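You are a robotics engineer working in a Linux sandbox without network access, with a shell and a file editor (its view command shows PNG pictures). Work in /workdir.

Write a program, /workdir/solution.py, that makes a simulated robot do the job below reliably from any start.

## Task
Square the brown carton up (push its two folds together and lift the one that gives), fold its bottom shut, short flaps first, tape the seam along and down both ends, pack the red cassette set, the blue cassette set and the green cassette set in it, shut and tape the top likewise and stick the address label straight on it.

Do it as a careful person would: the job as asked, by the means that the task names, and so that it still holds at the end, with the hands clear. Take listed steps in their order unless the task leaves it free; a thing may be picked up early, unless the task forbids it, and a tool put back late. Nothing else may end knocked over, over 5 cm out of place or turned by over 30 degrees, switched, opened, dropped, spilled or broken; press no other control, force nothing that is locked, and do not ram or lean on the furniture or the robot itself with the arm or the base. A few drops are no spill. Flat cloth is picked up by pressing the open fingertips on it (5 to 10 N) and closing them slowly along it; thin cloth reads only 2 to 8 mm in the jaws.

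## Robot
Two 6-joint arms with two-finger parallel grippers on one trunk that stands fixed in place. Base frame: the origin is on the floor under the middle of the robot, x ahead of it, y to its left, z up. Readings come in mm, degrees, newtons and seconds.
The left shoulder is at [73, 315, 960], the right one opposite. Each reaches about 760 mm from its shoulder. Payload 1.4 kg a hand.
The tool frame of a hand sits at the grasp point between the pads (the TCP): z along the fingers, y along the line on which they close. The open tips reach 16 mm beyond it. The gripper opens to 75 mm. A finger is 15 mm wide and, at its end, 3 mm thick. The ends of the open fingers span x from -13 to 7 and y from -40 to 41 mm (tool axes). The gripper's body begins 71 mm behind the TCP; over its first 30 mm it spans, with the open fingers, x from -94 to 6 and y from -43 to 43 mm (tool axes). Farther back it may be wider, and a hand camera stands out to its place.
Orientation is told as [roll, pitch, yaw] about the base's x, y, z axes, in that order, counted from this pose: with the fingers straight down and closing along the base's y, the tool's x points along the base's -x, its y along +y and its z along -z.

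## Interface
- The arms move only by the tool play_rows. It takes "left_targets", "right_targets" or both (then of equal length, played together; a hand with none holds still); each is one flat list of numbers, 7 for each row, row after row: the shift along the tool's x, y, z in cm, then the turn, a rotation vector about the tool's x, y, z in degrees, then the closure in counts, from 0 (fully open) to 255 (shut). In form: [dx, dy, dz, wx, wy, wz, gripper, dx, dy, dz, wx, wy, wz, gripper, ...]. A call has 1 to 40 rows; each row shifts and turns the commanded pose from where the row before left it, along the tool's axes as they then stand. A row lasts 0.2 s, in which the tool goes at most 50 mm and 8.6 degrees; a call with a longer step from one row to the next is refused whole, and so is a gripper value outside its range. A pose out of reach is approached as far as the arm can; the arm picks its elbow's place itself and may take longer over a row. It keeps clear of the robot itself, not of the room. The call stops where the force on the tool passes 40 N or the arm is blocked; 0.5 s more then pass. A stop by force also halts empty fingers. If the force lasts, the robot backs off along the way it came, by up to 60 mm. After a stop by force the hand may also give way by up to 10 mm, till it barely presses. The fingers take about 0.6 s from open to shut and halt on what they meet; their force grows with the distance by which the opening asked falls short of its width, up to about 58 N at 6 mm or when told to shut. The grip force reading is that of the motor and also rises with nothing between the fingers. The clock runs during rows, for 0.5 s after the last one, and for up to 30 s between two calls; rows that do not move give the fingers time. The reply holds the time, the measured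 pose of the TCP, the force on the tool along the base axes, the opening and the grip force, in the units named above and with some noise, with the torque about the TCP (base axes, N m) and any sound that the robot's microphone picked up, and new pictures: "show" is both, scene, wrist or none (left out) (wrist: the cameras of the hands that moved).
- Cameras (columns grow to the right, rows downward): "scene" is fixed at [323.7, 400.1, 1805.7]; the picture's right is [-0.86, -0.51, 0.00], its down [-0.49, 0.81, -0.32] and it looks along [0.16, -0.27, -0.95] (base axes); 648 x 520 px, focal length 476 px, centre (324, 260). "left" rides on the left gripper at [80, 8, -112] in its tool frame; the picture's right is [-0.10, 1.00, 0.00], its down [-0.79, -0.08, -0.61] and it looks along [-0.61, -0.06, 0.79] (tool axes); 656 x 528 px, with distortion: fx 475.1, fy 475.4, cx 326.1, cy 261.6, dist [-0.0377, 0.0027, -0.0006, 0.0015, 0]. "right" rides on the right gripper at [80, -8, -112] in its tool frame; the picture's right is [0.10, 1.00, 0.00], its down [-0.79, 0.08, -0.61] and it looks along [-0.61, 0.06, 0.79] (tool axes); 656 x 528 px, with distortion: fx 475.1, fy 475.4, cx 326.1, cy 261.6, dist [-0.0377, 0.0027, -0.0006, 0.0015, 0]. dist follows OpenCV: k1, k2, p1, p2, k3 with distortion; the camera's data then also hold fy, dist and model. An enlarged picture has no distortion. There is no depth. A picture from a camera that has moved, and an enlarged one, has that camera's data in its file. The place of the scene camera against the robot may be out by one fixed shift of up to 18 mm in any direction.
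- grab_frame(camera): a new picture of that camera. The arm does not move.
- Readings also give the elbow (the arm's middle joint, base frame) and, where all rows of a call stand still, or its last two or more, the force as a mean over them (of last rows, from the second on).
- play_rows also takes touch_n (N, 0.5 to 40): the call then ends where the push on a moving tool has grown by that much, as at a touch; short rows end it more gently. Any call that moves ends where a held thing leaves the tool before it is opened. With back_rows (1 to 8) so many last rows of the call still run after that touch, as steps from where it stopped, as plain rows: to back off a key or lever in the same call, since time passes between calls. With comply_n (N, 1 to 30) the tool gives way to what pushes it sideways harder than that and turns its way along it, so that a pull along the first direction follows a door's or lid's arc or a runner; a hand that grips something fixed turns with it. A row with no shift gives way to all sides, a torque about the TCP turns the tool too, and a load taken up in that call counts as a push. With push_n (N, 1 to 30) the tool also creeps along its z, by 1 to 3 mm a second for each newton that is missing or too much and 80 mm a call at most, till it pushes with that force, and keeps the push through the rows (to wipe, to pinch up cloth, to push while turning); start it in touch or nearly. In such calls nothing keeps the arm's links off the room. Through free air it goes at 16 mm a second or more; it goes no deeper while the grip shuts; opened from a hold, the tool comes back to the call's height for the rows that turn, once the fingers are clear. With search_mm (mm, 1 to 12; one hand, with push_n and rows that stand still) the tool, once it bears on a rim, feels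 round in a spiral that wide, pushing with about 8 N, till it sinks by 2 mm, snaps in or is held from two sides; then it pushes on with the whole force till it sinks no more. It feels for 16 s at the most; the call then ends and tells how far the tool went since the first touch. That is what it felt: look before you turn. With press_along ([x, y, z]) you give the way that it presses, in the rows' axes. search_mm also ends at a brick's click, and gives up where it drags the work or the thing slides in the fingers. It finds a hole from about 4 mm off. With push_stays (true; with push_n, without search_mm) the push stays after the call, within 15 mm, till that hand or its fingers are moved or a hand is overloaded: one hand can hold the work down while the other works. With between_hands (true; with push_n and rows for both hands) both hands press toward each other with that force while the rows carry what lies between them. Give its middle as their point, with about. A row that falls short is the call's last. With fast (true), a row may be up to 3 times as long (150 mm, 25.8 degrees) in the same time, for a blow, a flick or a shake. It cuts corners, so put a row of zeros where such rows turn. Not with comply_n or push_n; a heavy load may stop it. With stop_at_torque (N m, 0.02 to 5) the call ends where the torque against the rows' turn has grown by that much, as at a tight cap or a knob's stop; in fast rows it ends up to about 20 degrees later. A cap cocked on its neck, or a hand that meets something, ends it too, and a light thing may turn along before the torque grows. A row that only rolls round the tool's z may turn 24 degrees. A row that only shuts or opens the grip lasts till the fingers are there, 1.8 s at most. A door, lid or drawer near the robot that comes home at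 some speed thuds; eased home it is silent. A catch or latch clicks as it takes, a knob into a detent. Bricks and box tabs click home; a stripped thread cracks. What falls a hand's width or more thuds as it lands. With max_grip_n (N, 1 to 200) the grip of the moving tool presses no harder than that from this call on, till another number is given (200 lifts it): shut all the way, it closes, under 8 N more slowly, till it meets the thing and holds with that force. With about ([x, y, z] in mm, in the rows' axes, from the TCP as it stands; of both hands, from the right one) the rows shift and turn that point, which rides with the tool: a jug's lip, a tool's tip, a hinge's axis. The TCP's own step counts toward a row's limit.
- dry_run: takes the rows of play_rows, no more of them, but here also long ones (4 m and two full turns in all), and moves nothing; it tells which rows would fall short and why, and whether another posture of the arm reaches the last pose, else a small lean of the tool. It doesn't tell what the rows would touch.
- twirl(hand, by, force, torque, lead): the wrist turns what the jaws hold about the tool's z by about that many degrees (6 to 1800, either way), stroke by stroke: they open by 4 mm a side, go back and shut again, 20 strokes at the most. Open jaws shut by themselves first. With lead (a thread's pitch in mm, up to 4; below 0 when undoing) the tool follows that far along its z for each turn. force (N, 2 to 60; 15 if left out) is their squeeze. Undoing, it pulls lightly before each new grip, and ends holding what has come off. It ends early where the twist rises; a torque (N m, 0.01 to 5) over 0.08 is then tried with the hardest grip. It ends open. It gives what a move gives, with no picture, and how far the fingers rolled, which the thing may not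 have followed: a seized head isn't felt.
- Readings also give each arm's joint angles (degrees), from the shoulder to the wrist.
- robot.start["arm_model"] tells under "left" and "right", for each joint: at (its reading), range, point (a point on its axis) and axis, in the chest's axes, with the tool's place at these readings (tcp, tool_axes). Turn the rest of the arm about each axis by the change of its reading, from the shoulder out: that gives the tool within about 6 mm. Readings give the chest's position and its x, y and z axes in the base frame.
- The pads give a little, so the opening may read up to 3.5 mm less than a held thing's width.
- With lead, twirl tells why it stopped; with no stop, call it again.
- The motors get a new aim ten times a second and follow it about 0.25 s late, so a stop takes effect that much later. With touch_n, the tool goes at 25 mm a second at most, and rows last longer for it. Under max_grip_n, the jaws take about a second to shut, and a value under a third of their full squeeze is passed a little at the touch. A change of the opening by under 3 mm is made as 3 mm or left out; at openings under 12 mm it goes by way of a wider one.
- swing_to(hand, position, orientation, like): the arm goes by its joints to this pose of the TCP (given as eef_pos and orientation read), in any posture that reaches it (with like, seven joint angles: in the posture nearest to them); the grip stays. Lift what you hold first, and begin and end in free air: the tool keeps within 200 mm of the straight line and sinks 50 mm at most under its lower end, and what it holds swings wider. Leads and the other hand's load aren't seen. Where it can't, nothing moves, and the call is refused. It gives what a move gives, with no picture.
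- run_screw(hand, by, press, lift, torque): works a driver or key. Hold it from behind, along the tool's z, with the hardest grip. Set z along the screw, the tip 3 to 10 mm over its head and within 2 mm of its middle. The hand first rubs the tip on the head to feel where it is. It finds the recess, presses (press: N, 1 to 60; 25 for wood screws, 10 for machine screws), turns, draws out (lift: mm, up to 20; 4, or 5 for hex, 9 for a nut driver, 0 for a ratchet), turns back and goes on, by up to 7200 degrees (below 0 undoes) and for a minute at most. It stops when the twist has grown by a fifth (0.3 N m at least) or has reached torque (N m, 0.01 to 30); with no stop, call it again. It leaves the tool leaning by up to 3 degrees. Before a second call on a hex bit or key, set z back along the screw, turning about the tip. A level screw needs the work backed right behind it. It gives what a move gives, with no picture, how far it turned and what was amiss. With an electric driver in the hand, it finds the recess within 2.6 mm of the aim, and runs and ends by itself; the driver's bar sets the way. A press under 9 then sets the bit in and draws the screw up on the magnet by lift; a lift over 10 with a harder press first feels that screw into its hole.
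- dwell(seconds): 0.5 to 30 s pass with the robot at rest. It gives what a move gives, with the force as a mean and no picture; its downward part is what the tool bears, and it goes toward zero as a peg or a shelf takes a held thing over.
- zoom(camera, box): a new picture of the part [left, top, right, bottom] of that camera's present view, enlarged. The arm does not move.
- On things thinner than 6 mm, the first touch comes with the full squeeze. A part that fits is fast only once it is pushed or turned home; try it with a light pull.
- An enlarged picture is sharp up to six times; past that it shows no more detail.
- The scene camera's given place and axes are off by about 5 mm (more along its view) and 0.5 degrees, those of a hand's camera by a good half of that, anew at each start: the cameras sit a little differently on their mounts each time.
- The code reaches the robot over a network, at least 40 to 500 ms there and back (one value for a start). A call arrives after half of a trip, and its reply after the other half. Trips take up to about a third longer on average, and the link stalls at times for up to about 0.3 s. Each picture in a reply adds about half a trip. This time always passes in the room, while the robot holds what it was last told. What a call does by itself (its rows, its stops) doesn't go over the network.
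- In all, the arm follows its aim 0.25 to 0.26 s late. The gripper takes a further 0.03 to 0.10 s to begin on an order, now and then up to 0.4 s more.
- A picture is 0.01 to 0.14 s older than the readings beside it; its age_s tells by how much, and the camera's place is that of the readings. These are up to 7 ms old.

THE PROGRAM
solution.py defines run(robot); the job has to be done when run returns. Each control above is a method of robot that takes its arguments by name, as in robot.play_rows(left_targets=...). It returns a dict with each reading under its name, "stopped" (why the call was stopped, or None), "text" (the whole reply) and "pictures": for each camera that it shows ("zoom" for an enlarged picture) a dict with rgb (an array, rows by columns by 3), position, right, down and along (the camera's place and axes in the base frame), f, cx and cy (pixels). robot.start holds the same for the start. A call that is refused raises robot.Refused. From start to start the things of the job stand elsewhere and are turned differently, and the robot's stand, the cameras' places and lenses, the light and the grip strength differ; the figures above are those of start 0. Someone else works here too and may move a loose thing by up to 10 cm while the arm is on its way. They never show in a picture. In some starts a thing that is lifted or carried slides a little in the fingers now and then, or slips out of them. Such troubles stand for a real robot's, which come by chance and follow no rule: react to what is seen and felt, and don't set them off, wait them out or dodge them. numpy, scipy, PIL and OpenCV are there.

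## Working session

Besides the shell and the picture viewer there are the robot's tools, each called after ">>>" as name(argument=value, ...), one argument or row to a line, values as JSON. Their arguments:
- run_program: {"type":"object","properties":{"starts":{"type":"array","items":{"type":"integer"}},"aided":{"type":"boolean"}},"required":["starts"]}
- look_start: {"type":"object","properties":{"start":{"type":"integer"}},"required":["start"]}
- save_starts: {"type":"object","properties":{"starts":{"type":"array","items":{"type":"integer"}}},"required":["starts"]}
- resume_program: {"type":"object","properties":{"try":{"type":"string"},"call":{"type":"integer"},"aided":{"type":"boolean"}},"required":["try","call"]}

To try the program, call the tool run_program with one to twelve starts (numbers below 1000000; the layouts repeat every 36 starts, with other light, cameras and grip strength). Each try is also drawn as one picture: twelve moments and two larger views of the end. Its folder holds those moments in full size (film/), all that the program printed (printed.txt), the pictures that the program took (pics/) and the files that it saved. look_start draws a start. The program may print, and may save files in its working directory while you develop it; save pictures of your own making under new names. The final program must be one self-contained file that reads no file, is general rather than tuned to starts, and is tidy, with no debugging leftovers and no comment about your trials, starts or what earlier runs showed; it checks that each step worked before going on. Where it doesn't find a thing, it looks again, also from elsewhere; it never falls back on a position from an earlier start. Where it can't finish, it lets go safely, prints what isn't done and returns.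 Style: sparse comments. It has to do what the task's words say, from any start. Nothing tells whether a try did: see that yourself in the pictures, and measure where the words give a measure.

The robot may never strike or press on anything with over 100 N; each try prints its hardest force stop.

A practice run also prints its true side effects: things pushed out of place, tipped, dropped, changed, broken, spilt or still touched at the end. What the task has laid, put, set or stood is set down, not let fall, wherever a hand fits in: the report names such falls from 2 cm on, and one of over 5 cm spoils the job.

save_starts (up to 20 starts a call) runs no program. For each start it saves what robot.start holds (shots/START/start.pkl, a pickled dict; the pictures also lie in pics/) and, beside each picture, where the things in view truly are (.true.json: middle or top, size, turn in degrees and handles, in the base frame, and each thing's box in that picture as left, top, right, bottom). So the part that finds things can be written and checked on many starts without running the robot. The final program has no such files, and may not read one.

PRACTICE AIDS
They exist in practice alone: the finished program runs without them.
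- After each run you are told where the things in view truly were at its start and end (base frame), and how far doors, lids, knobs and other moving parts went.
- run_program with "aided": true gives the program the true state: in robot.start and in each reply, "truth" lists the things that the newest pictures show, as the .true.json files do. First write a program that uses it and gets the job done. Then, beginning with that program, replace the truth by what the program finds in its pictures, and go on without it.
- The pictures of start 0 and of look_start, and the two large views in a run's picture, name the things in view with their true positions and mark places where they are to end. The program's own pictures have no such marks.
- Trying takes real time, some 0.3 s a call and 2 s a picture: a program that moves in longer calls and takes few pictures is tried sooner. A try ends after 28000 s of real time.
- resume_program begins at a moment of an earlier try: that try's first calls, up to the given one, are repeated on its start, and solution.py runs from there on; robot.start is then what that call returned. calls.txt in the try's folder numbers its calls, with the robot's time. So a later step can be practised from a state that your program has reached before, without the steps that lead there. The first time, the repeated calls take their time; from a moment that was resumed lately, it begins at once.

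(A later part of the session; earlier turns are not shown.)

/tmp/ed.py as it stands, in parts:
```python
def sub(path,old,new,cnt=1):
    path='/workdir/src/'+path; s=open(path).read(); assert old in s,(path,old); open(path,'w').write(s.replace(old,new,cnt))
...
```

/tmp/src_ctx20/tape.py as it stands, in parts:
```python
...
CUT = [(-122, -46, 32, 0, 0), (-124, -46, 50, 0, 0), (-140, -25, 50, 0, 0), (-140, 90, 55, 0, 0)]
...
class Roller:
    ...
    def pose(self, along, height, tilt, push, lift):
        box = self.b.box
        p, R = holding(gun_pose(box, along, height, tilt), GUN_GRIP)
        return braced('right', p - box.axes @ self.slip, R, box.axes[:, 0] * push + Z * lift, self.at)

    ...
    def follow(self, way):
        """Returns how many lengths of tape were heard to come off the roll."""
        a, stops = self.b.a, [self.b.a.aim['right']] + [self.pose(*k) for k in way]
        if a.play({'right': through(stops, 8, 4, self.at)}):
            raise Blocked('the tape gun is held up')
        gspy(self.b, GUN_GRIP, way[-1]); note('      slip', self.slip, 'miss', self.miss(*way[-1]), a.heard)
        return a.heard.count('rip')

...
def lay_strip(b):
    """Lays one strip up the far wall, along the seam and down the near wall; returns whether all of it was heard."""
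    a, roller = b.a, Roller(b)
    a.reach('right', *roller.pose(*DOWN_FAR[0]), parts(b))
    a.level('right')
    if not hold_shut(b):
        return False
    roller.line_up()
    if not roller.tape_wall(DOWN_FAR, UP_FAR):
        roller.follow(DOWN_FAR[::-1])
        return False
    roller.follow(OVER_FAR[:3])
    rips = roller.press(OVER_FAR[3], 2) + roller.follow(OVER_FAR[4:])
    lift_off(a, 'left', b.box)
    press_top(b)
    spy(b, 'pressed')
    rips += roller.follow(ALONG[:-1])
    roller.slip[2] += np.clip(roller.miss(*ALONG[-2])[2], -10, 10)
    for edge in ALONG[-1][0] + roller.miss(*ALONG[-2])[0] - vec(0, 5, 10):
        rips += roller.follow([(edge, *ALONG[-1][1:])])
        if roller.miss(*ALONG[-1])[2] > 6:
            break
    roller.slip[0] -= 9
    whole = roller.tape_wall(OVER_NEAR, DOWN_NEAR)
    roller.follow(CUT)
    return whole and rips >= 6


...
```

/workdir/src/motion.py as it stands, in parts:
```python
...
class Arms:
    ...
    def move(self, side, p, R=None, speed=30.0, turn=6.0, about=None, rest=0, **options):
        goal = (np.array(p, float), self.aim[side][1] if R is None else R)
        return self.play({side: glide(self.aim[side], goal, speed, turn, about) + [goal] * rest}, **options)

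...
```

```bash
cd /workdir && cat src/motion.py
```

```text
class Trouble(Exception):
    """A step did not work."""


class Blocked(Trouble):
    """An arm was stopped on its way."""


class NoWay(Trouble):
    """An arm has no free way to its place."""


class Slipped(Trouble):
    """A held thing has left the fingers."""


def glide(a, b, speed=30.0, turn=6.0, about=None, steps=None):
    """Poses along the straight way from pose a to pose b; about is the tool point that goes straight."""
    about = np.zeros(3) if about is None else about
    w = rotvec(a[1].T @ b[1])
    pa, pb = a[0] + a[1] @ about, b[0] + b[1] @ about
    far = max(np.linalg.norm(pb - pa), np.linalg.norm(b[0] - a[0]))
    n = steps or int(max(1, np.ceil(far / speed), np.ceil(np.linalg.norm(w) / turn)))
    path = []
    for t in np.arange(1, n + 1) / n:
        R = a[1] @ from_rotvec(w * t)
        path.append((pa + (pb - pa) * t - R @ about, R))
    return path


def through(stops, speed=30.0, turn=6.0, about=None):
    return [pose for ends in zip(stops, stops[1:]) for pose in glide(*ends, speed, turn, about)]


def holding(pose, grip):
    return pose[0] + pose[1] @ grip[0], pose[1] @ grip[1]


def repeated(Rs, count):
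    return np.repeat(Rs[:, None], count, 1)


def first_good(options, tests, enough):
    """The first option that scores enough in all the tests, else the one that does best; and its score."""
    chosen, best = None, -np.inf
    for option in options:
        score = enough
        for test in tests:
            if score > best:
                score = min(score, test(option))
        if score > best:
            chosen, best = option, score
        if best >= enough:
            break
    return chosen, best


def parked(side):
    return forward(side, vec(-40, -5, 88, 75, 90, 0))[:2]


def shifted(side, pose, d):
    """The pose shifted by d, or by as much of that as the arm reaches with ease."""
    ps = pose[0] + np.outer((1, 0.75, 0.5, 0.25), d)
    return ps[np.argmax(np.minimum(inverse(side, ps, pose[1])[1], 4))], pose[1]


def counts(width):
    return int(np.clip(255 * (1 - width / 75), 0, 255))


class Arms:
    """Keeps the commanded poses of both hands and plays paths on them."""

    def __init__(self, robot):
        self.robot = robot
        self.reply = robot.start
        self.trim = {s: np.zeros(6) for s in SIDES}
        self.weight = {s: None for s in SIDES}
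        self.aim = {s: self.pose(s) for s in SIDES}
        self.command = {s: self.told(s) for s in SIDES}
        self.closure = {s: 0 if self.opening(s) > 70 else 255 for s in SIDES}
        self.load = {s: None for s in SIDES}
        self.random = np.random.default_rng(0)
        self.heard = []

    def resume(self):
        """Takes the hands' aims from where they are."""
        self.aim = {s: self.pose(s) for s in SIDES}

    def told(self, side):
        return np.array(self.reply[side + '_eef_pos']), from_rpy(self.reply[side + '_orientation'])

    def joints(self, side):
        """The true angles of the joints."""
        q = read_joints(side, *self.told(side)) + ZERO[side]
        return q + droop(side, q, self.weight[side])

    def pose(self, side):
        return forward(side, self.joints(side))[:2]

    def opening(self, side):
        return self.reply[side + '_opening']

    def force(self, side):
        return np.array(self.reply.get(side + '_mean force', self.reply[side + '_wrist_force']))

    def borne(self, side, p, R, *closure):
        """The pose to ask for so that the hand with its load comes to (p, R)."""
        q = inverse(side, p, R)[0]
        sag = 0 if self.weight[side] is None else yielding(side, q, *self.weight[side])
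        return *read_pose(side, q - droop(side, q, self.weight[side]) - ZERO[side] + sag + self.trim[side]), *closure

    def rows(self, side, path):
        p0, R0 = self.command[side]
        rows = []
        for p, R, *closure in path:
            if closure:
                self.closure[side] = closure[0]
            rows += [*(R0.T @ (p - p0) / 10), *rotvec(R0.T @ R), self.closure[side]]
            p0, R0 = p, R
        return [float(v) for v in rows]

    def refine(self, paths):
        """Splits the steps that are too long for one row."""
        fine, last = {s: [] for s in paths}, dict(self.command)
        for row in zip(*paths.values()):
            steps = max(len(glide(last[s], pose, 48, 8.3)) for s, pose in zip(paths, row))
            for s, pose in zip(paths, row):
                fine[s] += glide(last[s], pose, steps=steps)[:-1] + [pose]
                last[s] = pose
        return fine

    def play(self, paths, **options):
        """Plays {side: poses} together; returns why it stopped early, or None."""
        count = max(len(p) for p in paths.values())
        paths = {s: list(p) + [p[-1] if p else self.aim[s]] * (count - len(p)) for s, p in paths.items()}
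        todo, self.heard, alarms = {s: [self.borne(s, *pose) for pose in p] for s, p in paths.items()}, [], 0
        while any(todo.values()):
            todo = self.refine(todo)
            stopped = self.send({s: p[:40] for s, p in todo.items()}, options)
            lost = re.search(r'row (\d+) \((\w+) hand\): the held thing left', stopped or '')
            if stopped:
                note('STOP', self.reply['time'], stopped)
                self.aim.update({s: self.pose(s) for s in paths})
            if lost and (alarms == 3 or not self.still_holds(lost[2])):
                raise Slipped('a thing keeps slipping out of the fingers')
            if stopped and not lost:
                return stopped
            todo, alarms = {s: p[int(lost[1]) - 1 if lost else 40:] for s, p in todo.items()}, alarms + bool(lost)
        self.aim.update({s: p[-1][:2] for s, p in paths.items()})
        return None

    def send(self, paths, options):
        self.reply = self.robot.play_rows(**{s + '_targets': self.rows(s, p) for s, p in paths.items()}, **options)
        text, stopped = self.reply['text'], self.reply['stopped']
        self.heard += re.findall(r'\w+', ' '.join(re.findall('heard:(.*)', text)))
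        short = re.findall(r'short by ([\d.]+) mm and ([\d.]+) degrees', text)
        amiss = 'would meet' in text or any(float(far) > 6 or float(turn) > 3 for far, turn in short)
        if 'out of reach' in text: note('REACH', text.partition('out of reach')[2][:160].replace('\n', ' '))
        for side in SIDES if stopped else paths:
            self.command[side] = self.told(side) if stopped or amiss else paths[side][-1][:2]
        return stopped or ('out of reach' if amiss else None)

    def still_holds(self, side):
        """Lets the fingers come to rest and returns whether something is between them."""
        for _ in range(4):
            width, self.reply = self.opening(side), self.robot.dwell(seconds=1)
            if width - self.opening(side) < 1:
                break
        note('holds?', self.opening(side))
        return self.opening(side) > 1.5

    def work(self, paths, **options):
        if self.play(paths, **options) and self.reply['stopped']:
            raise Blocked('a hand is held up at its work')

    def follow(self, side, path, **options):
        """Plays a path through free air, and makes up for it if the arm then stands off its aim."""
        self.trim[side] = np.zeros(6)
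        stopped = self.play({side: path}, **options)
        if not stopped and np.abs(self.posture(side) - self.joints(side)).max() > (1.6 if self.weight[side] is None else 4):
            note('resync', side, self.posture(side) - self.joints(side))
            self.command[side] = self.borne(side, *self.pose(side))
            stopped = self.play({side: path[-1:] * 2})
        return stopped

    def level(self, side):
        """In free air: trims the joints until they read as they are meant to."""
        for _ in range(2):
            self.trim[side] = self.trim[side] + self.posture(side) - self.joints(side)
            self.play({side: [self.aim[side]] * 2})

    def move(self, side, p, R=None, speed=30.0, turn=6.0, about=None, rest=0, **options):
        goal = (np.array(p, float), self.aim[side][1] if R is None else R)
        return self.play({side: glide(self.aim[side], goal, speed, turn, about) + [goal] * rest}, **options)

    def shift(self, side, d, **options):
        return self.move(side, self.aim[side][0] + d, **options)

    def grip(self, side, width, **options):
        self.closure[side] = counts(width)
        self.play({side: [self.aim[side]]}, **options)
        return self.opening(side)

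    def hold(self, side, balls, weight=0.0, at=None):
        """Notes what the hand carries: balls round it, and its weight and where that acts, in the tool's axes."""
        self.load[side], self.weight[side] = balls, (Z * weight, at) if weight else None

    def posture(self, side):
        return inverse(side, *self.aim[side])[0]

    def width(self, side):
        return max(self.opening(side), 75 * (1 - self.closure[side] / 255))

    def balls(self, side):
        return arm_balls(side, self.posture(side), self.width(side), self.load[side])

    def clearance(self, side, q, blocks, other=True):
        balls = arm_balls(side, q, self.width(side), self.load[side])
        clear = np.minimum(gap(balls, blocks), gap(balls[..., 4:, :], ROBOT_BODY))
        return np.minimum(clear, gap_between(balls, self.balls(OTHER[side]))) if other else clear

    def route(self, side, goal, blocks, margin=25.0):
        """Postures from here to the goal between which the joints can turn evenly without a knock."""
        start = np.clip(self.posture(side), *(LIMITS + (3, -3)).T + ZERO[side])
        ends = np.clip(self.clearance(side, np.array([start, goal]), blocks) - 3, -50, margin)
        tcp = forward(side, np.array([start, goal]))[0]

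        def free(a, b):
            q = np.linspace(a, b, int(np.abs(a - b).max() / 2.5) + 2)
            p = forward(side, q)[0]
            need = np.minimum(margin, (ends + 0.2 * norm(p[:, None] - tcp)).min(-1))
            return (self.clearance(side, q, blocks) >= need).all()

        if free(start, goal):
            return [start, goal]
        trees = [[start]], [[goal]]
        for pose, tree in zip((self.aim[side], forward(side, goal)), trees):
            for d in (Z * 60, Z * 150, pose[1][:, 2] * -80, pose[1][:, 2] * -80 + Z * 80):
                q, room = inverse(side, pose[0] + d, pose[1])
                if room > 4 and free(tree[0][0], q):
                    tree.append([tree[0][0], q])
        pairs = sorted(itertools.product(*trees), key=lambda t: len(t[0]) + len(t[1]))
        for a, b in pairs:
            if free(a[-1], b[-1]):
                return a + b[::-1]
        for attempt in range(400):
            q = (start + goal) / 2 + vec(0, -20, -10, 0, 0, 0) + self.random.normal(0, 12 + attempt / 10, 6)
            q = np.clip(q, LIMITS[:, 0] + 8, LIMITS[:, 1] - 8)
            q[2] = max(q[2], 55)
            if self.clearance(side, q, blocks) < margin or norm(inverse(side, *forward(side, q)[:2])[0] - q) > 1:
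                continue
            reached = []
            for tree in trees:
                branch = next((b for b in tree[:12] if free(b[-1], q)), None)
                if branch is not None:
                    reached.append(branch)
                    tree.append(branch + [q])
            if len(reached) == 2:
                return reached[0] + [q] + reached[1][::-1]
        raise NoWay(f'the {side} arm has no free way')

    def travel_path(self, side, p, R, blocks, speed=42.0, turn=7.5, margin=25.0):
        goal, room = inverse(side, np.array(p, float), R)
        if room < 0 or self.clearance(side, goal, blocks) < -3:
            raise NoWay(f'the {side} arm cannot get to its place')
        stops = self.route(side, goal, blocks, margin)
        q = np.concatenate([np.linspace(a, b, 60) for a, b in zip(stops, stops[1:])])
        ps, Rs, _ = forward(side, q)
        cost = np.maximum.reduce([norm(np.diff(ps, axis=0)) / speed, np.abs(np.diff(q, axis=0)).max(-1) / 12,
                                  norm(rotvec(np.swapaxes(Rs[:-1], 1, 2) @ Rs[1:])) / turn])
        cost = np.concatenate([[0], np.cumsum(cost + 1e-6)])
        at = np.linspace(0, cost[-1], int(cost[-1]) + 2)
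        at = np.insert(at, -1, at[-1] - 0.3 * at[1])
        return list(zip(*forward(side, np.column_stack([np.interp(at, cost, j) for j in q.T]))[:2]))

    def travel(self, side, p, R, blocks, margin=25.0):
        for _ in range(3):
            if not self.follow(side, self.travel_path(side, p, R, blocks, margin=margin)) or norm(self.pose(side)[0] - p) < 12:
                return
        raise Blocked(f'the {side} arm is held up on its way')

    def reach(self, side, p, R, blocks):
        """Travels to a pose, with the other arm parked if it is in the way."""
        try:
            self.travel(side, p, R, blocks)
        except NoWay:
            self.park(OTHER[side], blocks)
            self.travel(side, p, R, blocks)

    def score(self, side, p, R, width, blocks, touched=(), other=True, load=None):
        """How good paths (last but one axis of p) are: joint room and clearance, capped where ample."""
        q, room = inverse(side, p, R)
        score = np.minimum(room.min(-1), 15) - 30 * (np.abs(np.diff(q, axis=-2)) > 120).any((-1, -2))
        for part in np.array_split(np.flatnonzero(score > -5), 1 + room.size // 400):
            balls = arm_balls(side, q[part], width, load)
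            clear = np.minimum(gap(balls, blocks), gap(balls[..., 4:, :], ROBOT_BODY))
            clear = np.minimum(clear, gap(arm_balls(side, q[part], width, tips=False), touched) + 6)
            if other:
                clear = np.minimum(clear, gap_between(balls, self.balls(OTHER[side])) - 4)
            score[part] = np.minimum(score[part], clear.min(-1) * 0.75)
        return score

    def pair(self, plans, widths=(0, 0), count=30):
        """Of each hand's (scores, positions, axes), the best two paths on which the arms stay apart, and their score."""
        tops = [np.argsort(-plans[s][0])[:count] for s in SIDES]
        moments = np.unique(np.r_[1, np.linspace(0, plans['left'][1].shape[1] - 1, 7)].astype(int))
        left, right = (arm_balls(s, inverse(s, *(x[top][:, moments] for x in plans[s][1:]))[0], width)
                       for s, top, width in zip(SIDES, tops, widths))
        apart = np.array([gap_between(balls, right).min(-1) for balls in left])
        scores = [plans[s][0][top] for s, top in zip(SIDES, tops)]
        total = np.minimum(np.minimum.outer(*scores), (apart - 6) / 2)
        best = np.unravel_index(np.argmax(total + 0.05 * np.add.outer(*scores)), total.shape)
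        return total[best], {s: (plans[s][1][top[i]], plans[s][2][top[i]]) for s, top, i in zip(SIDES, tops, best)}

    def lag(self, side, at=TIP):
        (p, R), (aim, axes) = self.pose(side), self.aim[side]
        return aim + axes @ at - p - R @ at

    def feel(self, side, way, far, step=5.0, at=TIP):
        """Creeps along way until the tool's point at stays behind; returns where that point is, or None."""
        free = self.lag(side, at) @ way
        for _ in range(int(np.ceil(far / step))):
            self.shift(side, way * step, speed=step / 2)
            if self.reply['stopped'] or self.lag(side, at) @ way - free > 2.5:
                p, R = self.pose(side)
                return p + R @ at
        return None

    def park(self, side, blocks):
        try:
            self.travel(side, *parked(side), blocks)
        except NoWay:
            self.travel(side, *parked(side), blocks, margin=8)

    def point(self, side, at=TIP):
        p, R = self.pose(side)
        return p + R @ at

    def settle(self, side, goal, at=TIP, within=0.8, mask=1.0):
        """Corrects the command until the tool's point at reads as goal."""
        for _ in range(4):
            miss = (goal - self.point(side, at)) * mask
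            if norm(miss) < within:
                break
            self.shift(side, miss * min(1.0, 8 / norm(miss)), speed=4)

    def travel_both(self, goals, widths, blocks):
        """Brings both hands to their goals, one after the other, in an order that leaves room."""
        self.closure = {s: counts(width) for s, width in zip(SIDES, widths)}
        if any(self.opening(s) > width + 10 for s, width in zip(SIDES, widths)):
            self.play({s: [self.aim[s]] for s in SIDES})
        for first in (*SIDES, None):
            if first is None:
                first = 'left'
                self.park('right', blocks)
            home = self.aim[first]
            try:
                path = self.travel_path(first, *goals[first], blocks)
                self.aim[first] = goals[first]
                self.travel_path(OTHER[first], *goals[OTHER[first]], blocks)
            except NoWay:
                continue
            finally:
                self.aim[first] = home
            if self.follow(first, path):
                self.travel(first, *goals[first], blocks)
            return self.travel(OTHER[first], *goals[OTHER[first]], blocks)
        raise NoWay('the arms cannot both get to their places')
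```

```bash
cd /workdir && cat src/shut.py && cat src/bench.py
```

```text
CREASE = 160.0, 390.0
FAR, NEAR, FIRST, SECOND = FLAPS
FAR_FINGER = vec(0, -39, 16)


def poke(box, flap, angles, radius, along):
    """Where a fingertip bears on a flap at these angles, and the force that it takes."""
    angles = np.asarray(angles, float)
    push = -box.flap_axes(flap, angles)[..., 0] * (CREASE[flap[0]] / radius * np.clip(angles / 15, 0, 1))[:, None]
    return box.on_flap(flap, angles, radius, along, 4), push


def tip_path(side, tips, forces, Rs, at=TIP):
    return [braced(side, t - R @ at, R, f, at) for t, f, R in zip(tips, forces, np.broadcast_to(Rs, (len(tips), 3, 3)))]


def tip_plan(a, side, tips, Rs, blocks, touched, width=0, at=TIP, other=False):
    Rs = repeated(Rs, len(tips)) if Rs.ndim == 3 else Rs
    ps = tips - Rs @ at
    return a.score(side, ps, Rs, width, blocks, touched, other), ps, Rs


def carton_parts(box):
    return [box.body(False)] + [box.flap(f) for f in FLAPS]


def parts(b):
    """The things on the table, with the carton as its body and its four flaps."""
    return b.blocks('carton') + carton_parts(b.box)


def pinch(b, side, p, R):
    b.a.closure[side] = counts(36)
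    b.a.reach(side, p - R[:, 2] * 60, R, parts(b))
    b.a.move(side, p, R, speed=15)
    b.a.grip(side, 0, max_grip_n=30)


def unpinch(a, side, p, R):
    a.move(side, p, R, speed=8)
    a.grip(side, 22)
    a.shift(side, -R[:, 2] * 60, speed=15)


def bearing_down(side, ps, Rs):
    return [braced(side, p, R, -Z * 2, np.zeros(3)) for p, R in zip(ps, Rs)]


def straddle_plan(a, box, blocks):
    """The open left hand leads the near short flap down; the open right hand follows on the far one and spans both."""
    length, across = box.axes.T[:2]
    lead = vec(-12, 0, 8, 15, 22, 30, 38, 45, 52, 60, 70, 80, 90, 100, 100, 100, 100)
    trail = vec(-12, 0, 9, 18, 27, 35, 42, 47, 51, 55, 58, 60, 62, 65, 76, 87, 97)
    ways = {'left': (*poke(box, NEAR, lead, np.interp(lead, (0, 60), (58, 42)), 0), frame(length * sin(54) - Z * cos(54), across), TIP),
            'right': (*poke(box, FAR, trail, 62.5, -25), rot(length, np.interp(trail, (0, 97), (35, 17))) @ frame(-Z, -length), FAR_FINGER)}
    around = blocks + [box.flap(f) for f in LONG]
    score = min(tip_plan(a, s, tips, np.broadcast_to(Rs, (1, len(tips), 3, 3)), around, [], 75, at)[0][0] for s, (tips, _, Rs, at) in ways.items())
    return score, {s: tip_path(s, *way) for s, way in ways.items()}


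def first_plan(a, box, blocks):
    """The best way for the left hand to pinch the first long flap's near end and fold it: score, positions, axes and the flap's angles.

    Low over the table the wrist has more room if the fingers dip against the flap, which a light carton bears less well."""
    box, t = box.but(folds=(95, 95, *box.folds[2:])), np.linspace(0, 1, 13)
    dip, along, radius, lean, last = np.array(list(itertools.product((0, 6, 12), (82, 88, 93), (56, 46), (70, 76), (75, 70))), float).T[..., None]
    angles = min(box.folds[2], 40) + (last - min(box.folds[2], 40)) * t
    ps, Rs = box.on_flap(FIRST, angles, radius, along), box.flap_axes(FIRST, angles) @ rot(X, 180 - lean) @ rot(Z, -90) @ rot(X, dip * t)
    around, near = blocks + [box.flap(SECOND)], [box.body(False)] + [box.flap(f) for f in SHORT]
    score = np.minimum(a.score('left', ps[:, ::3], Rs[:, ::3], 6, around, near, False), a.score('left', *approach(ps, Rs), 36, around + near, other=False))
    awkward = (75 - last) / 4 + (along > 90) * 1.5 + dip * (0.15 if box.under.min() > 45 else 0.5)
    return best_path((np.minimum(score, 7) - awkward[:, 0], ps, Rs, angles))


def second_plan(a, box, blocks, angles, left):
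    """The path on which the shut right hand pushes the second long flap, as near the left hand's poses as leaves room, and its forces."""
    leans, options = hands(bearing(box.axes[:, 1]) + vec(0, 15, 30), (30, 42), (0, 30)), []
    balls = arm_balls('left', inverse('left', *left)[0], 6)
    for along in (-60, -52, -44):
        tips, forces = poke(box, SECOND, angles, 60, along)
        score, ps, Rs = tip_plan(a, 'right', tips, leans, blocks, [box.flap(SECOND, angles), box.body(False)])
        apart = gap_between(arm_balls('right', inverse('right', ps, Rs)[0], 0), balls).min(-1)
        options.append((*best_path((np.minimum(np.minimum(score, apart), 9), Rs)), tips, forces))
    score, axes, tips, forces = max(options, key=lambda option: option[0])
    note('second', score, (tips[0] - box.middle) @ box.axes, axes[0].T @ box.axes)
    return tips, forces, axes


def fold_short(b):
    """Pushes both short flaps flat; the right hand stays on them."""
    a, box = b.a, b.box
    length = box.axes[:, 0]
    score, paths = straddle_plan(a, box, b.blocks('carton'))
    note('straddle', score, paths['left'][0][1].T @ box.axes)
    a.travel_both({s: shifted(s, path[0], path[0][1][:, 2] * -50) for s, path in paths.items()}, (75, 75), parts(b))
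    if b.box_moved():
        return False
    a.play({s: glide(a.aim[s], path[0], 15) for s, path in paths.items()})
    a.work(paths)
    for _ in range(4):
        off = (a.point('right') - box.middle) @ length + 1
        note('right', (a.point('right') - box.middle) @ box.axes, 'left', (a.point('left') - box.middle) @ box.axes)
        if abs(off) < 2:
            break
        a.shift('right', -length * off, speed=4)
    spy(b, 'straddled')
    a.shift('left', Z * 15 - length * 15, speed=8)
    a.shift('left', Z * 10 - length * 50)
    b.set_box(box.but(folds=(97, 97, *box.folds[2:])))
    return True


def fold_long(b, straddled):
    """The left hand folds one long flap over the short ones and holds it while the right hand folds the other."""
    a, box, blocks = b.a, b.box, b.blocks('carton')
    across = box.axes[:, 1]
    score, ps, Rs, bends = first_plan(a, box, blocks)
    note('first', score, (ps[0] - box.middle) @ box.axes, Rs[0].T @ box.axes, bends[-1], 'dip', np.degrees(np.arcsin(Rs[-1][:, 2] @ box.flap_axes(FIRST, bends[-1])[:, 0])))
    pinch(b, 'left', ps[0], Rs[0])
    path, (low, high) = bearing_down('left', ps, Rs), np.searchsorted(bends, (42, 66))
    a.play({'left': path[:low + 2]})
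    if straddled:
        a.shift('right', Z * 25 - across * 3, speed=8)
        a.shift('right', Z * 64 - across * 27)
    a.work({'left': path[low + 2:] + path[-1:] * 35 + path[high:][::-1]})
    spy(b, 'first')
    b.set_box(box.but(folds=(85, 85, 39, box.folds[3])))
    angles = vec(-18, -8, 0, 7, 15, 22, 27, 32, 36, 41, 46, 52, 60, 69, 78, 86) + min(0, box.folds[3]) * np.linspace(1, 0, 16)
    yielding_at = np.interp(angles, (31, 51), (high, low)).round().astype(int)
    tips, forces, axes = second_plan(a, box, blocks, angles, (ps[yielding_at], Rs[yielding_at]))
    pushing = tip_path('right', tips, forces, axes)
    a.closure['right'] = 255
    a.travel('right', *pushing[0], parts(b))
    holding_back = [braced('left', ps[i], Rs[i], -Z * 2 - f * (0.85, 0.85, 0), np.zeros(3)) for i, f in zip(yielding_at, forces)]
    a.work({'right': pushing + pushing[-1:] * 15, 'left': holding_back})
    spy(b, 'second')
    a.play({'right': list(zip(tips - axes @ TIP, axes))[:3:-1], 'left': holding_back[:-4:-1] + path[low:low + 1]})
    unpinch(a, 'left', ps[max(low - 1, 0)], Rs[max(low - 1, 0)])
    a.shift('right', Z * 40 - across * 20)


def see_flaps(b):
    b.see_box((10, 5, 1 + 3 * (b.box.under.max() < 45), 12), [b.box.but(folds=f) for f in ((85, 85, 39, 44), (85, 85, 30, 0), (55, 55, 10, 10))])


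def shut(b):
    """Folds the upper end's flaps in, the short ones first, till the long ones stay leaning over them."""
    for _ in range(6):
        if b.box.folds[2:].min() > 28:
            return
        trapped = b.box.folds[2:].max() > 25
        if not trapped:
            square(b)
        elif first_plan(b.a, b.box, b.blocks('carton'))[0] < 0:
            bring_box(b, b.spot)
        if trapped or fold_short(b):
            fold_long(b, not trapped)
            b.set_box(b.box.but(folds=(85, 85, 39, 44)))
        see_flaps(b)
    raise Trouble('the flaps do not stay folded')
ORDER = ('red', 'blue', 'green')
SIGHTS = ((0, 50, 430), (25, 68, 520), (-25, 38, 480), (0, 78, 600))


class Bench:
    """The robot and what it knows of the things on the table."""

    def __init__(self, robot):
        self.a = Arms(robot)
        self.e = Eyes(self.a)
        self.things, self.packed = {}, []
        self.surveyed = self.table = self.box = self.gun = self.gun_home = self.gun_left = None
        self.label = self.label_held = self.label_laid = self.opening = self.standing = self.spot = self.turning = None

    def blocks(self, *without):
        return [TABLE_TOP] + [block for name, block in self.things.items() if not name.startswith(without)]

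    def solids(self, *without):
        """What may stand between a camera and a thing."""
        return [Block(b.middle, b.axes, b.size * 0.85) for b in self.blocks(*without)[1:]]

    def set_box(self, box):
        self.box, self.things['carton'] = box, box.body()

    def set_gun(self, pose):
        self.gun = pose
        for name, middle, size in (('gun', (66, 0, 29), (178, 128, 58)), ('gun handle', (-88, -20, 25), (136, 34, 50))):
            self.things[name] = Block(vec(*pose[:2], TABLE) + rot(Z, pose[2]) @ middle, pose[2], size)

    def set_label(self, pose):
        middle = vec(*pose[:2], TABLE + 38) + 14 * heading(pose[2] + 90)
        self.label, self.things['feeder'] = pose, Block(middle, pose[2], (122, 144, 76))

    def views(self, target, sides=SIDES, sight=SIGHTS[0], size=420.0):
        turn, dip, distance = sight
        for side in sides:
            self.e.aim(side, target, self.blocks(), bearing(target - FOOT[side]) + (10 + turn) * SIGN[side], dip, distance)
        return [self.e.hand(side) for side in sides] + [self.e.scene(target, size)]

    def search(self, name, find, target, sides=SIDES):
        """Looks toward the target from one place after another until find makes the thing out."""
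        for turn, sight in enumerate(SIGHTS):
            found = find(self.views(target, sides, sight, 420 + 150 * turn))
            if found is not None:
                return found
        raise Trouble(f'the {name} is not to be seen')

    def find_box(self, views, guesses, loose):
        """The opened carton, in the likeliest of the guessed states, and how far it seems to stand over the table.

        loose tells how far its place, its turn, its shear and its flaps may be out."""
        others, found = self.solids('carton'), []
        for anywhere, guess in itertools.product((False, True), guesses):
            if found and (found[-1][0] > 0.9 or anywhere and guess is guesses[0] and max(f[0] for f in found) > 0.72):
                break
            for box in elsewhere(views, guess, others) if anywhere else [guess]:
                model = lambda k: box.but(middle=box.middle + k[:3], axes=rot(Z, k[3]) @ box.axes, shear=box.shear + k[4], folds=box.folds + k[5:])
                sigma = np.r_[loose[0], loose[0], 3, loose[1:3], np.where(box.folds == 90, 0.1, loose[3])]
                k, support, _ = fit(lambda k: model(k).plates(), np.zeros(9), sigma, views, 'card', others, 10)
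                found.append((support, model(k * (np.arange(9) != 2)), k[2]))
        support, box, lift = max(found, key=lambda f: f[0])
        note('  lift', lift, [f[0] * 100 for f in found])
        return (box, lift) if support > 0.66 else None

    def see_box(self, loose=(6, 3, 0.5, 3), guesses=()):
        """Finds the carton again, as it was last or as in one of the guesses."""
        box, lift = self.search('carton', lambda views: self.find_box(views, [self.box, *guesses], loose), self.box.middle)
        self.e.shift(-0.6 * lift * Z, [self.e.whole])
        self.set_box(box)
        spy(self, 'seen')
        return box

    def box_moved(self, sides=SIDES):
        """With hands about to touch the carton: whether it is no longer where it was seen. If so, they back off."""
        a, box = self.a, self.box
        views = [self.e.hand(s) for s in sides] + [self.e.scene(box.middle, 520)]
        model = lambda k: box.but(middle=box.middle + k[:3], axes=rot(Z, k[3]) @ box.axes).plates()
        off, support, length = fit(model, (0, 0, 0, 0), (4, 4, 2, 1.5), views, 'card', self.solids('carton'), 10)
        note('moved?', off, support * 100, length)
        moved = length > 100 and (support < 0.5 or norm(off * (1, 1, 0, 1)) > 8)
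        if moved:
            a.play({s: glide(a.aim[s], shifted(s, a.aim[s], Z * 40)) for s in sides})
        return moved

    def get_bearings(self):
        self.surveyed, marks = self.e.survey()
        self.table, self.things['leaflet'] = find_table(self.surveyed), find_leaflet(marks)

    def take_stock(self):
        views, behind = self.surveyed, self.solids('carton', 'gun', 'feeder', *ORDER)

        def found(name, find):
            for x, y in ((350, 300), (350, -300), (550, 450), (550, -450), (450, 0), (450, 0)):
                pose = find()
                if pose is not None:
                    return pose
                side = 'left' if y >= 0 else 'right'
                views.append(self.e.look(side, vec(x, y, TABLE), self.blocks() + [UNKNOWN], 0, 66, 480))
            raise Trouble(f'the {name} is not to be seen')

        flat = found('carton', lambda: find_flat(views, behind))
        self.set_gun(found('tape gun', lambda: find_gun(views, behind)))
        self.gun_home = self.gun_left = self.gun
        sets = [found(f'{c} cassette set', lambda: find_cassette(views, c, behind, self.blocks())) for c in ORDER]
        self.e.shift(-Z * np.mean([flat[3], np.median(sets, 0)[3] - 1]), views)
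        self.set_box(lying(*flat[:3]))
        self.set_label(found('label', lambda: find_label(views, self.table, behind)))
        self.things.update({c: cassette(*pose[:3]) for c, pose in zip(ORDER, sets)})
```

```bash
cd /workdir && cat > /tmp/e1.py <<'EOF'
import sys; sys.path.insert(0,'/workdir')
from ed import *
sub('tape.py', """    roller.follow(CUT)
    return whole and rips >= 6
""", """    roller.follow(CUT[:-1])
    a.move('right', *roller.pose(*CUT[-1]), speed=8, turn=4, about=roller.at)
    return whole and rips >= 6
""")
EOF
python3 /tmp/e1.py && ./mk3.sh 10 085_start133 9 && grep -E 'TROUBLE|Error|GAVE|STOP|DONE|holds|label' runs/085_start141/log.txt | grep -v 'out of reach' | cut -c1-220 | head -60; cat src/dbg.py
```

```text
resume /workdir/runs/085_start133/ck_9.pkl 572
>> 12 stick the label on
label grip (85 30 -1 3) -6.0
label grip (85 30 1 3) -0.6
label grip (85 30 1 3) -0.6
label [ 244.4 -206.7  -83.4] [ 244.4 -205.   -83.2] (((252.0 -204.0 815.0) -83.0))
label grip (85 30 1 3) -0.5
label [ 244.4 -205.   -83.2] [ 244.4 -205.2  -83.1] (((252.0 -204.0 815.0) -83.0))
label grip (85 30 1 3) -0.4
label [ 244.4 -205.2  -83.1] [ 244.4 -204.6  -83.3] (((252.0 -204.0 815.0) -83.0))
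label grip (85 30 1 3) -0.6
label [ 244.4 -204.6  -83.3] [ 244.3 -204.5  -83.5] (((252.0 -204.0 815.0) -83.0))
label grip (85 30 1 3) -0.8
label [ 244.3 -204.5  -83.5] [ 244.3 -204.5  -83.4] (((252.0 -204.0 815.0) -83.0))
label grip (85 30 1 3) -0.6
label [ 244.3 -204.5  -83.4] [ 244.3 -204.6  -83.4] (((252.0 -204.0 815.0) -83.0))
TROUBLE Trouble('the label does not come off its feeder') stick_label peel_label
label grip (85 30 1 3) -0.7
label grip (85 30 1 3) -0.7
label grip (85 30 1 3) -0.7
label [ 244.3 -204.6  -83.4] [ 244.3 -204.1  -83.5] (((252.0 -204.0 815.0) -83.0))
label grip (85 30 1 3) -0.7
label [ 244.3 -204.1  -83.5] [ 244.3 -204.3  -83.5] (((252.0 -204.0 815.0) -83.0))
label grip (85 30 1 3) -0.7
label [ 244.3 -204.3  -83.5] [ 244.4 -204.2  -83.6] (((252.0 -204.0 815.0) -83.0))
label grip (85 30 1 3) -0.7
label [ 244.4 -204.2  -83.6] [ 244.3 -203.9  -83.4] (((252.0 -204.0 815.0) -83.0))
label grip (85 30 1 3) -0.7
label [ 244.3 -203.9  -83.4] [ 244.4 -203.8  -83.5] (((252.0 -204.0 815.0) -83.0))
label grip (85 30 1 3) -0.7
label [ 244.4 -203.8  -83.5] [ 244.4 -204.   -83.8] (((252.0 -203.0 815.0) -83.0))
TROUBLE Trouble('the label does not come off its feeder') stick_label peel_label
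label grip (85 30 1 3) -0.9
label grip (85 30 1 3) -0.9
label grip (85 30 1 3) -0.9
label [ 244.4 -204.   -83.8] [ 244.4 -204.1  -83.9] (((252.0 -203.0 815.0) -83.0))
label grip (85 30 1 3) -0.9
label [ 244.4 -204.1  -83.9] [ 244.3 -204.   -83.9] (((252.0 -203.0 815.0) -83.0))
label grip (85 30 1 3) -1.0
label [ 244.3 -204.   -83.9] [ 244.3 -203.8  -83.7] (((252.0 -203.0 815.0) -83.0))
label grip (85 30 1 3) -0.8
label [ 244.3 -203.8  -83.7] [ 244.2 -203.5  -83.7] (((252.0 -203.0 815.0) -83.0))
label grip (85 30 1 3) -0.9
label [ 244.2 -203.5  -83.7] [ 244.2 -203.6  -83.6] (((252.0 -203.0 815.0) -83.0))
label grip (85 30 1 3) -0.9
label [ 244.2 -203.6  -83.6] [ 244.3 -204.   -84. ] (((252.0 -203.0 815.0) -83.0))
TROUBLE Trouble('the label does not come off its feeder') stick_label peel_label
GAVE UP the label does not come off its feeder
np.set_printoptions(precision=1,suppress=True,linewidth=200)
import pickle,copy,time,traceback
_log=open('log.txt','w')
def fmt(x):
    if isinstance(x,(float,np.floating)): return '%.1f'%x
    if isinstance(x,np.ndarray): return np.array2string(x,precision=2 if np.abs(x).max(initial=0)<1.01 else 1,suppress_small=True).replace('\n','')
    if isinstance(x,(list,tuple)): return '('+' '.join(map(fmt,x))+')'
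    if isinstance(x,dict): return ' '.join(f'{k}={fmt(v)}' for k,v in x.items())
    return str(x)
def note(*a): print(*map(fmt,a),file=_log,flush=True)
FAKE=False; SUPPORT=[0]; _B=[None]; _T=[None]
class Tap:
    def __init__(s,r,n=0): s.r,s.n,s.truth,s.last=r,n,[],None; _T[0]=s
    def __getattr__(s,n):
        f=getattr(s.r,n)
        if n in('start','Refused'): return f
        def g(**k):
            s.n+=1; r=f(**k)
            if r.get('pictures'): s.truth=r.get('truth',[])
            h=[l for l in r.get('text','').split('\n') if l.startswith('heard')]
            if h: note('   call',s.n,*h)
            return r
        return g
def ang(T):
    d={t['name'].replace('brown carton ',''):t['now'] for t in T if 'now' in t}
    w=[v if k[0] in 'lr' else 180-v for k,v in d.items() if 'wall' in k]
    f=' '.join(k[0].upper()+k.split()[1][0]+':%d'%round(v) for k,v in sorted(d.items(),key=lambda kv:kv[0].split()[1]+kv[0]) if 'flap' in k and abs(v)>=1)
    c={t['name'][13:]:t for t in T if t['name'].startswith('brown carton')}
    mid=[np.add(c[p]['centre'],c[q]['centre'])/2 for p,q in(('','back wall'),('left wall','right wall')) if p in c and q in c]
    return 'W',w[0] if w else None,f,mid[:1] or [t['centre'] for k,t in c.items() if k==''],[(t['yaw'],t['tilt']) for k,t in c.items() if k=='']
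def spy(b,tag=''):
    a=b.a
    if FAKE: return
    if tag=='seen': note('  seen',b.box.middle,bearing(b.box.axes[:,0]),b.box.shear,b.box.folds,'|',*ang(_T[0].truth)); return
    if SPY: a.robot.zoom(camera='scene',box=_box(b,b.box.middle,520))
    note('  #%d'%_T[0].n,tag,*(ang(_T[0].truth) if SPY else ()),*[(s[0],a.lag(s).round().astype(int).tolist(),a.force(s).round().astype(int).tolist(),a.opening(s)) for s in SIDES])
def gspy(b,grip,tag=''):
    if FAKE: return
    a=b.a; p,R=a.pose('right'); G=R@grip[1].T; p=p-G@grip[0]; box=b.box; loc=lambda p,m,A:((p-m)@A-vec(0,0,49.5)).round().astype(int).tolist(); out=[]
    if SPY:
        a.robot.zoom(camera='scene',box=_box(b,(box.middle+p)/2,600)); t=thing('red tape gun'); W=ang(_T[0].truth)
        if t and W[3] and W[4]:
            d=t[0]['tilt']-np.degrees(np.arccos(G[2,2])); GT=rot(np.cross(Z,G[:,2]),d)@G; yaw=bearing(box.axes[:,0]); yaw+=wrap(W[4][0][0]-yaw,180)
            out=['true',loc(np.array(t[0]['centre'])+GT@ROLLER,W[3][0],rot(Z,yaw)),'dtilt',d,W[2],W[3][0],W[4][0][0]]
    note('  #%d'%_T[0].n,tag,'roller',loc(p,box.middle,box.axes),*out,'F',(a.force('right')@box.axes).round(),(a.force('left')@box.axes).round(),a.opening('right'))
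def _box(b,middle,size):
    w=b.e.whole; full=vec(*w.rgb.shape[1::-1]); half=full/2*np.clip(size*w.K[0,0]/norm(middle-w.p)/full[1],1/6,.99); c=np.clip(w.project(middle),half,full-half)
    return [int(v) for v in(*(c-half),*(c+half))]
def thing(name): return [t for t in _T[0].truth if t['name']==name]
_view0=Eyes.view
def _view(self,source,picture):
    v=_view0(self,source,picture); v.truth=_T[0].truth; v.t=self.a.reply['time']; v.n=_T[0].n; v.cal=dict(FOOT),dict(ZERO),copy.deepcopy(self.error),dict(self.white)
    if not FAKE:
        with open('views.pkl','ab') as f: pickle.dump({k:(cv2.imencode('.jpg',x,[1,97])[1] if k=='rgb' else x) for k,x in vars(v).items() if k not in('masks','free')},f)
    return v
Eyes.view=_view
def enc(x):
    if isinstance(x,(Block,Carton,View)): return ('@',type(x).__name__,{k:v for k,v in vars(x).items() if k not in('masks','free','truth','cal')})
    if isinstance(x,dict): return {k:enc(v) for k,v in x.items()}
    return x
def dec(x):
    if isinstance(x,tuple) and len(x)==3 and isinstance(x[0],str) and x[0]=='@':
        o=object.__new__(globals()[x[1]]); vars(o).update(x[2]); return o
    if isinstance(x,dict): return {k:dec(v) for k,v in x.items()}
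    return x
def save(b,name):
    if FAKE: return
    st=dict(b={k:v for k,v in vars(b).items() if k not in('a','e','surveyed')},a={k:v for k,v in vars(b.a).items() if k not in('robot','reply')},
            e={k:v for k,v in vars(b.e).items() if k not in('a','robot')},FOOT=dict(FOOT),ZERO=dict(ZERO),reply={k:v for k,v in b.a.reply.items() if k!='pictures'},call=_T[0].n)
    pickle.dump(enc(st),open(f'ck_{name}.pkl','wb')); note('== checkpoint',name,'call',_T[0].n,'t',b.a.reply['time'],'cpu',time.process_time())
def resumed(robot,path):
    st=dec(pickle.load(open(path,'rb'))); FOOT.update(st['FOOT']); ZERO.update(st['ZERO'])
    if FAKE: robot.put(st['reply'])
    b=object.__new__(Bench); b.a=object.__new__(Arms); b.e=object.__new__(Eyes)
    b.label_held=b.label_laid=None; vars(b).update(st['b']); b.gun_left=b.gun; b.gun_home=b.gun if b.gun_home is None else b.gun_home; vars(b.a).update(st['a']); vars(b.e).update(st['e'])
    b.a.robot=b.e.robot=Tap(robot,st['call']); b.a.reply=st['reply']; b.e.a=b.a; b.e.place(b.e.whole)
    return b
def run(robot):
    b=_B[0]=resumed(robot,FROM) if FROM else Bench(Tap(robot))
    try:
        for i,(name,step) in enumerate(STEPS):
            if FIRST_STEP<=i<=LAST_STEP:
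                note('>>',i,name)
                if FAKE: step(b); continue
                trouble=attempt(b,step)
                for last in (False,False,True):
                    if trouble is None: break
                    if last or isinstance(trouble,Slipped): b.label_held=None
                    attempt(b,let_go)
                    if last: note('GAVE UP',trouble); return
                    trouble=attempt(b,look_again,step)
                save(b,i)
        if 'extra' in globals(): extra(b); save(b,'x')
        note('DONE')
    except Exception:
        note(traceback.format_exc()[-900:])
        if FAKE: raise
def lspy(b,tag=''):
    if FAKE: return
    a=b.a
    if SPY: a.robot.zoom(camera='scene',box=_box(b,a.point('right'),330))
    note('  #%d'%_T[0].n,tag,'tip',a.point('right'),[(t['centre'],t['yaw'],t['tilt']) for t in thing('address label')] if SPY else '',a.lag('right'),a.opening('right'))
```

>>> resume_program(
  try="085_start133",
  call=572,
  aided=true,
)

```text
start 133: the program ran to its end; ended at 1046 s after 57 calls; force stops 0; side effects: none; picture: runs/087_start133/film.png
truly, at the start (base frame, mm): brown carton middle [490.0, 52.0, 742.0], turned -92.0 degrees; cassette set middle [382.0, 279.0, 776.0], turned -84.0 degrees; brown carton inside top [448.0, 54.0, 813.0], turned -92.0 degrees; cassette set middle [552.0, 309.0, 776.0], turned 20.0 degrees; cassette set middle [572.0, 446.0, 776.0], turned 102.0 degrees; address label middle [381.0, -296.0, 815.0], turned -113.0 degrees; label feeder middle [405.0, -306.0, 777.0], turned -113.0 degrees; brown carton left bottom flap middle [411.0, 85.0, 748.0], turned to 0.0 degrees (shut 90.0, open 0.0); brown carton front bottom flap middle [406.0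, 55.0, 742.0], turned to 0.0 degrees (shut 90.0, open 0.0); brown carton left wall middle [491.0, 82.0, 748.0], turned to 2.0 degrees (shut 90.0, open 0.0); red tape gun middle [589.0, -357.0, 769.0], turned -79.0 degrees; brown carton right bottom flap middle [403.0, -115.0, 744.0], turned to -0.0 degrees (shut 90.0, open 0.0); brown carton left top flap middle [571.0, 79.0, 748.0], turned to 0.0 degrees (shut 90.0, open 0.0); brown carton back bottom flap middle [401.0, -85.0, 751.0], turned to 0.0 degrees (shut 90.0, open 0.0); brown carton right wall middle [483.0, -118.0, 744.0], turned to 2.0 degrees (shut 90.0, open 0.0); brown carton front top flap middle [573.0, 49.0, 742.0], turned to 0.0 degrees (shut 90.0, open 0.0)
truly, at the end (base frame, mm): brown carton middle [441.0, -102.0, 790.0], turned 140.0 degrees; cassette set middle [526.0, -80.0, 783.0], turned 50.0 degrees; cassette set middle [489.0, -45.0, 779.0], turned -131.0 degrees; address label middle [381.0, -296.0, 815.0], turned -113.0 degrees; brown carton front top flap middle [457.0, -84.0, 864.0], turned to 43.0 degrees (shut 90.0, open 0.0); brown carton right top flap middle [437.0, -4.0, 837.0], turned to 85.8 degrees (shut 90.0, open 0.0); brown carton back top flap middle [520.0, -8.0, 867.0], turned to 36.6 degrees (shut 90.0, open 0.0); brown carton right wall middle [410.0, 19.0, 790.0], turned to 89.7 degrees (shut 90.0, open 0.0); brown carton left top flap middle [538.0, -90.0, 837.0], turned to 86.2 degrees (shut 90.0, open 0.0); brown carton back wall middle [534.0, 8.0, 790.0], turned to 90.3 degrees (shut 90.0, open 0.0); label feeder middle [405.0, -306.0, 777.0], turned -113.0 degrees; brown carton front bottom flap middle [464.0, -75.0, 742.0], turned to 90.0 degrees (shut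 90.0, open 0.0); brown carton left wall middle [565.0, -113.0, 790.0], turned to 89.7 degrees (shut 90.0, open 0.0); red tape gun middle [584.0, -353.0, 769.0], turned -78.0 degrees
truly, parts that move: brown carton left bottom flap turns from 90 (shut) to 0 (open) degrees: 0 at the start, 0 to 89.8 on the way, 89.7 at the end; brown carton front bottom flap turns from 90 (shut) to 0 (open) degrees: 0 at the start, 0 to 90.2 on the way, 90 at the end; brown carton left wall turns from 90 (shut) to 0 (open) degrees: 2 at the start, 2 to 89.7 on the way, 89.7 at the end; brown carton right bottom flap turns from 90 (shut) to 0 (open) degrees: -0 at the start, -0 to 89.8 on the way, 89.7 at the end; brown carton left top flap turns from 90 (shut) to 0 (open) degrees: 0 at the start, 0 to 96.2 on the way, 86.2 at the end; brown carton back bottom flap turns from 90 (shut) to 0 (open) degrees: 0 at the start, 0 to 90.2 on the way, 90 at the end; brown carton right wall turns from 90 (shut) to 0 (open) degrees: 2 at the start, 2 to 89.7 on the way, 89.7 at the end; brown carton front top flap turns from 90 (shut) to 0 (open) degrees: 0 at the start, -1 to 83.9 on the way, 43 at the end
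```

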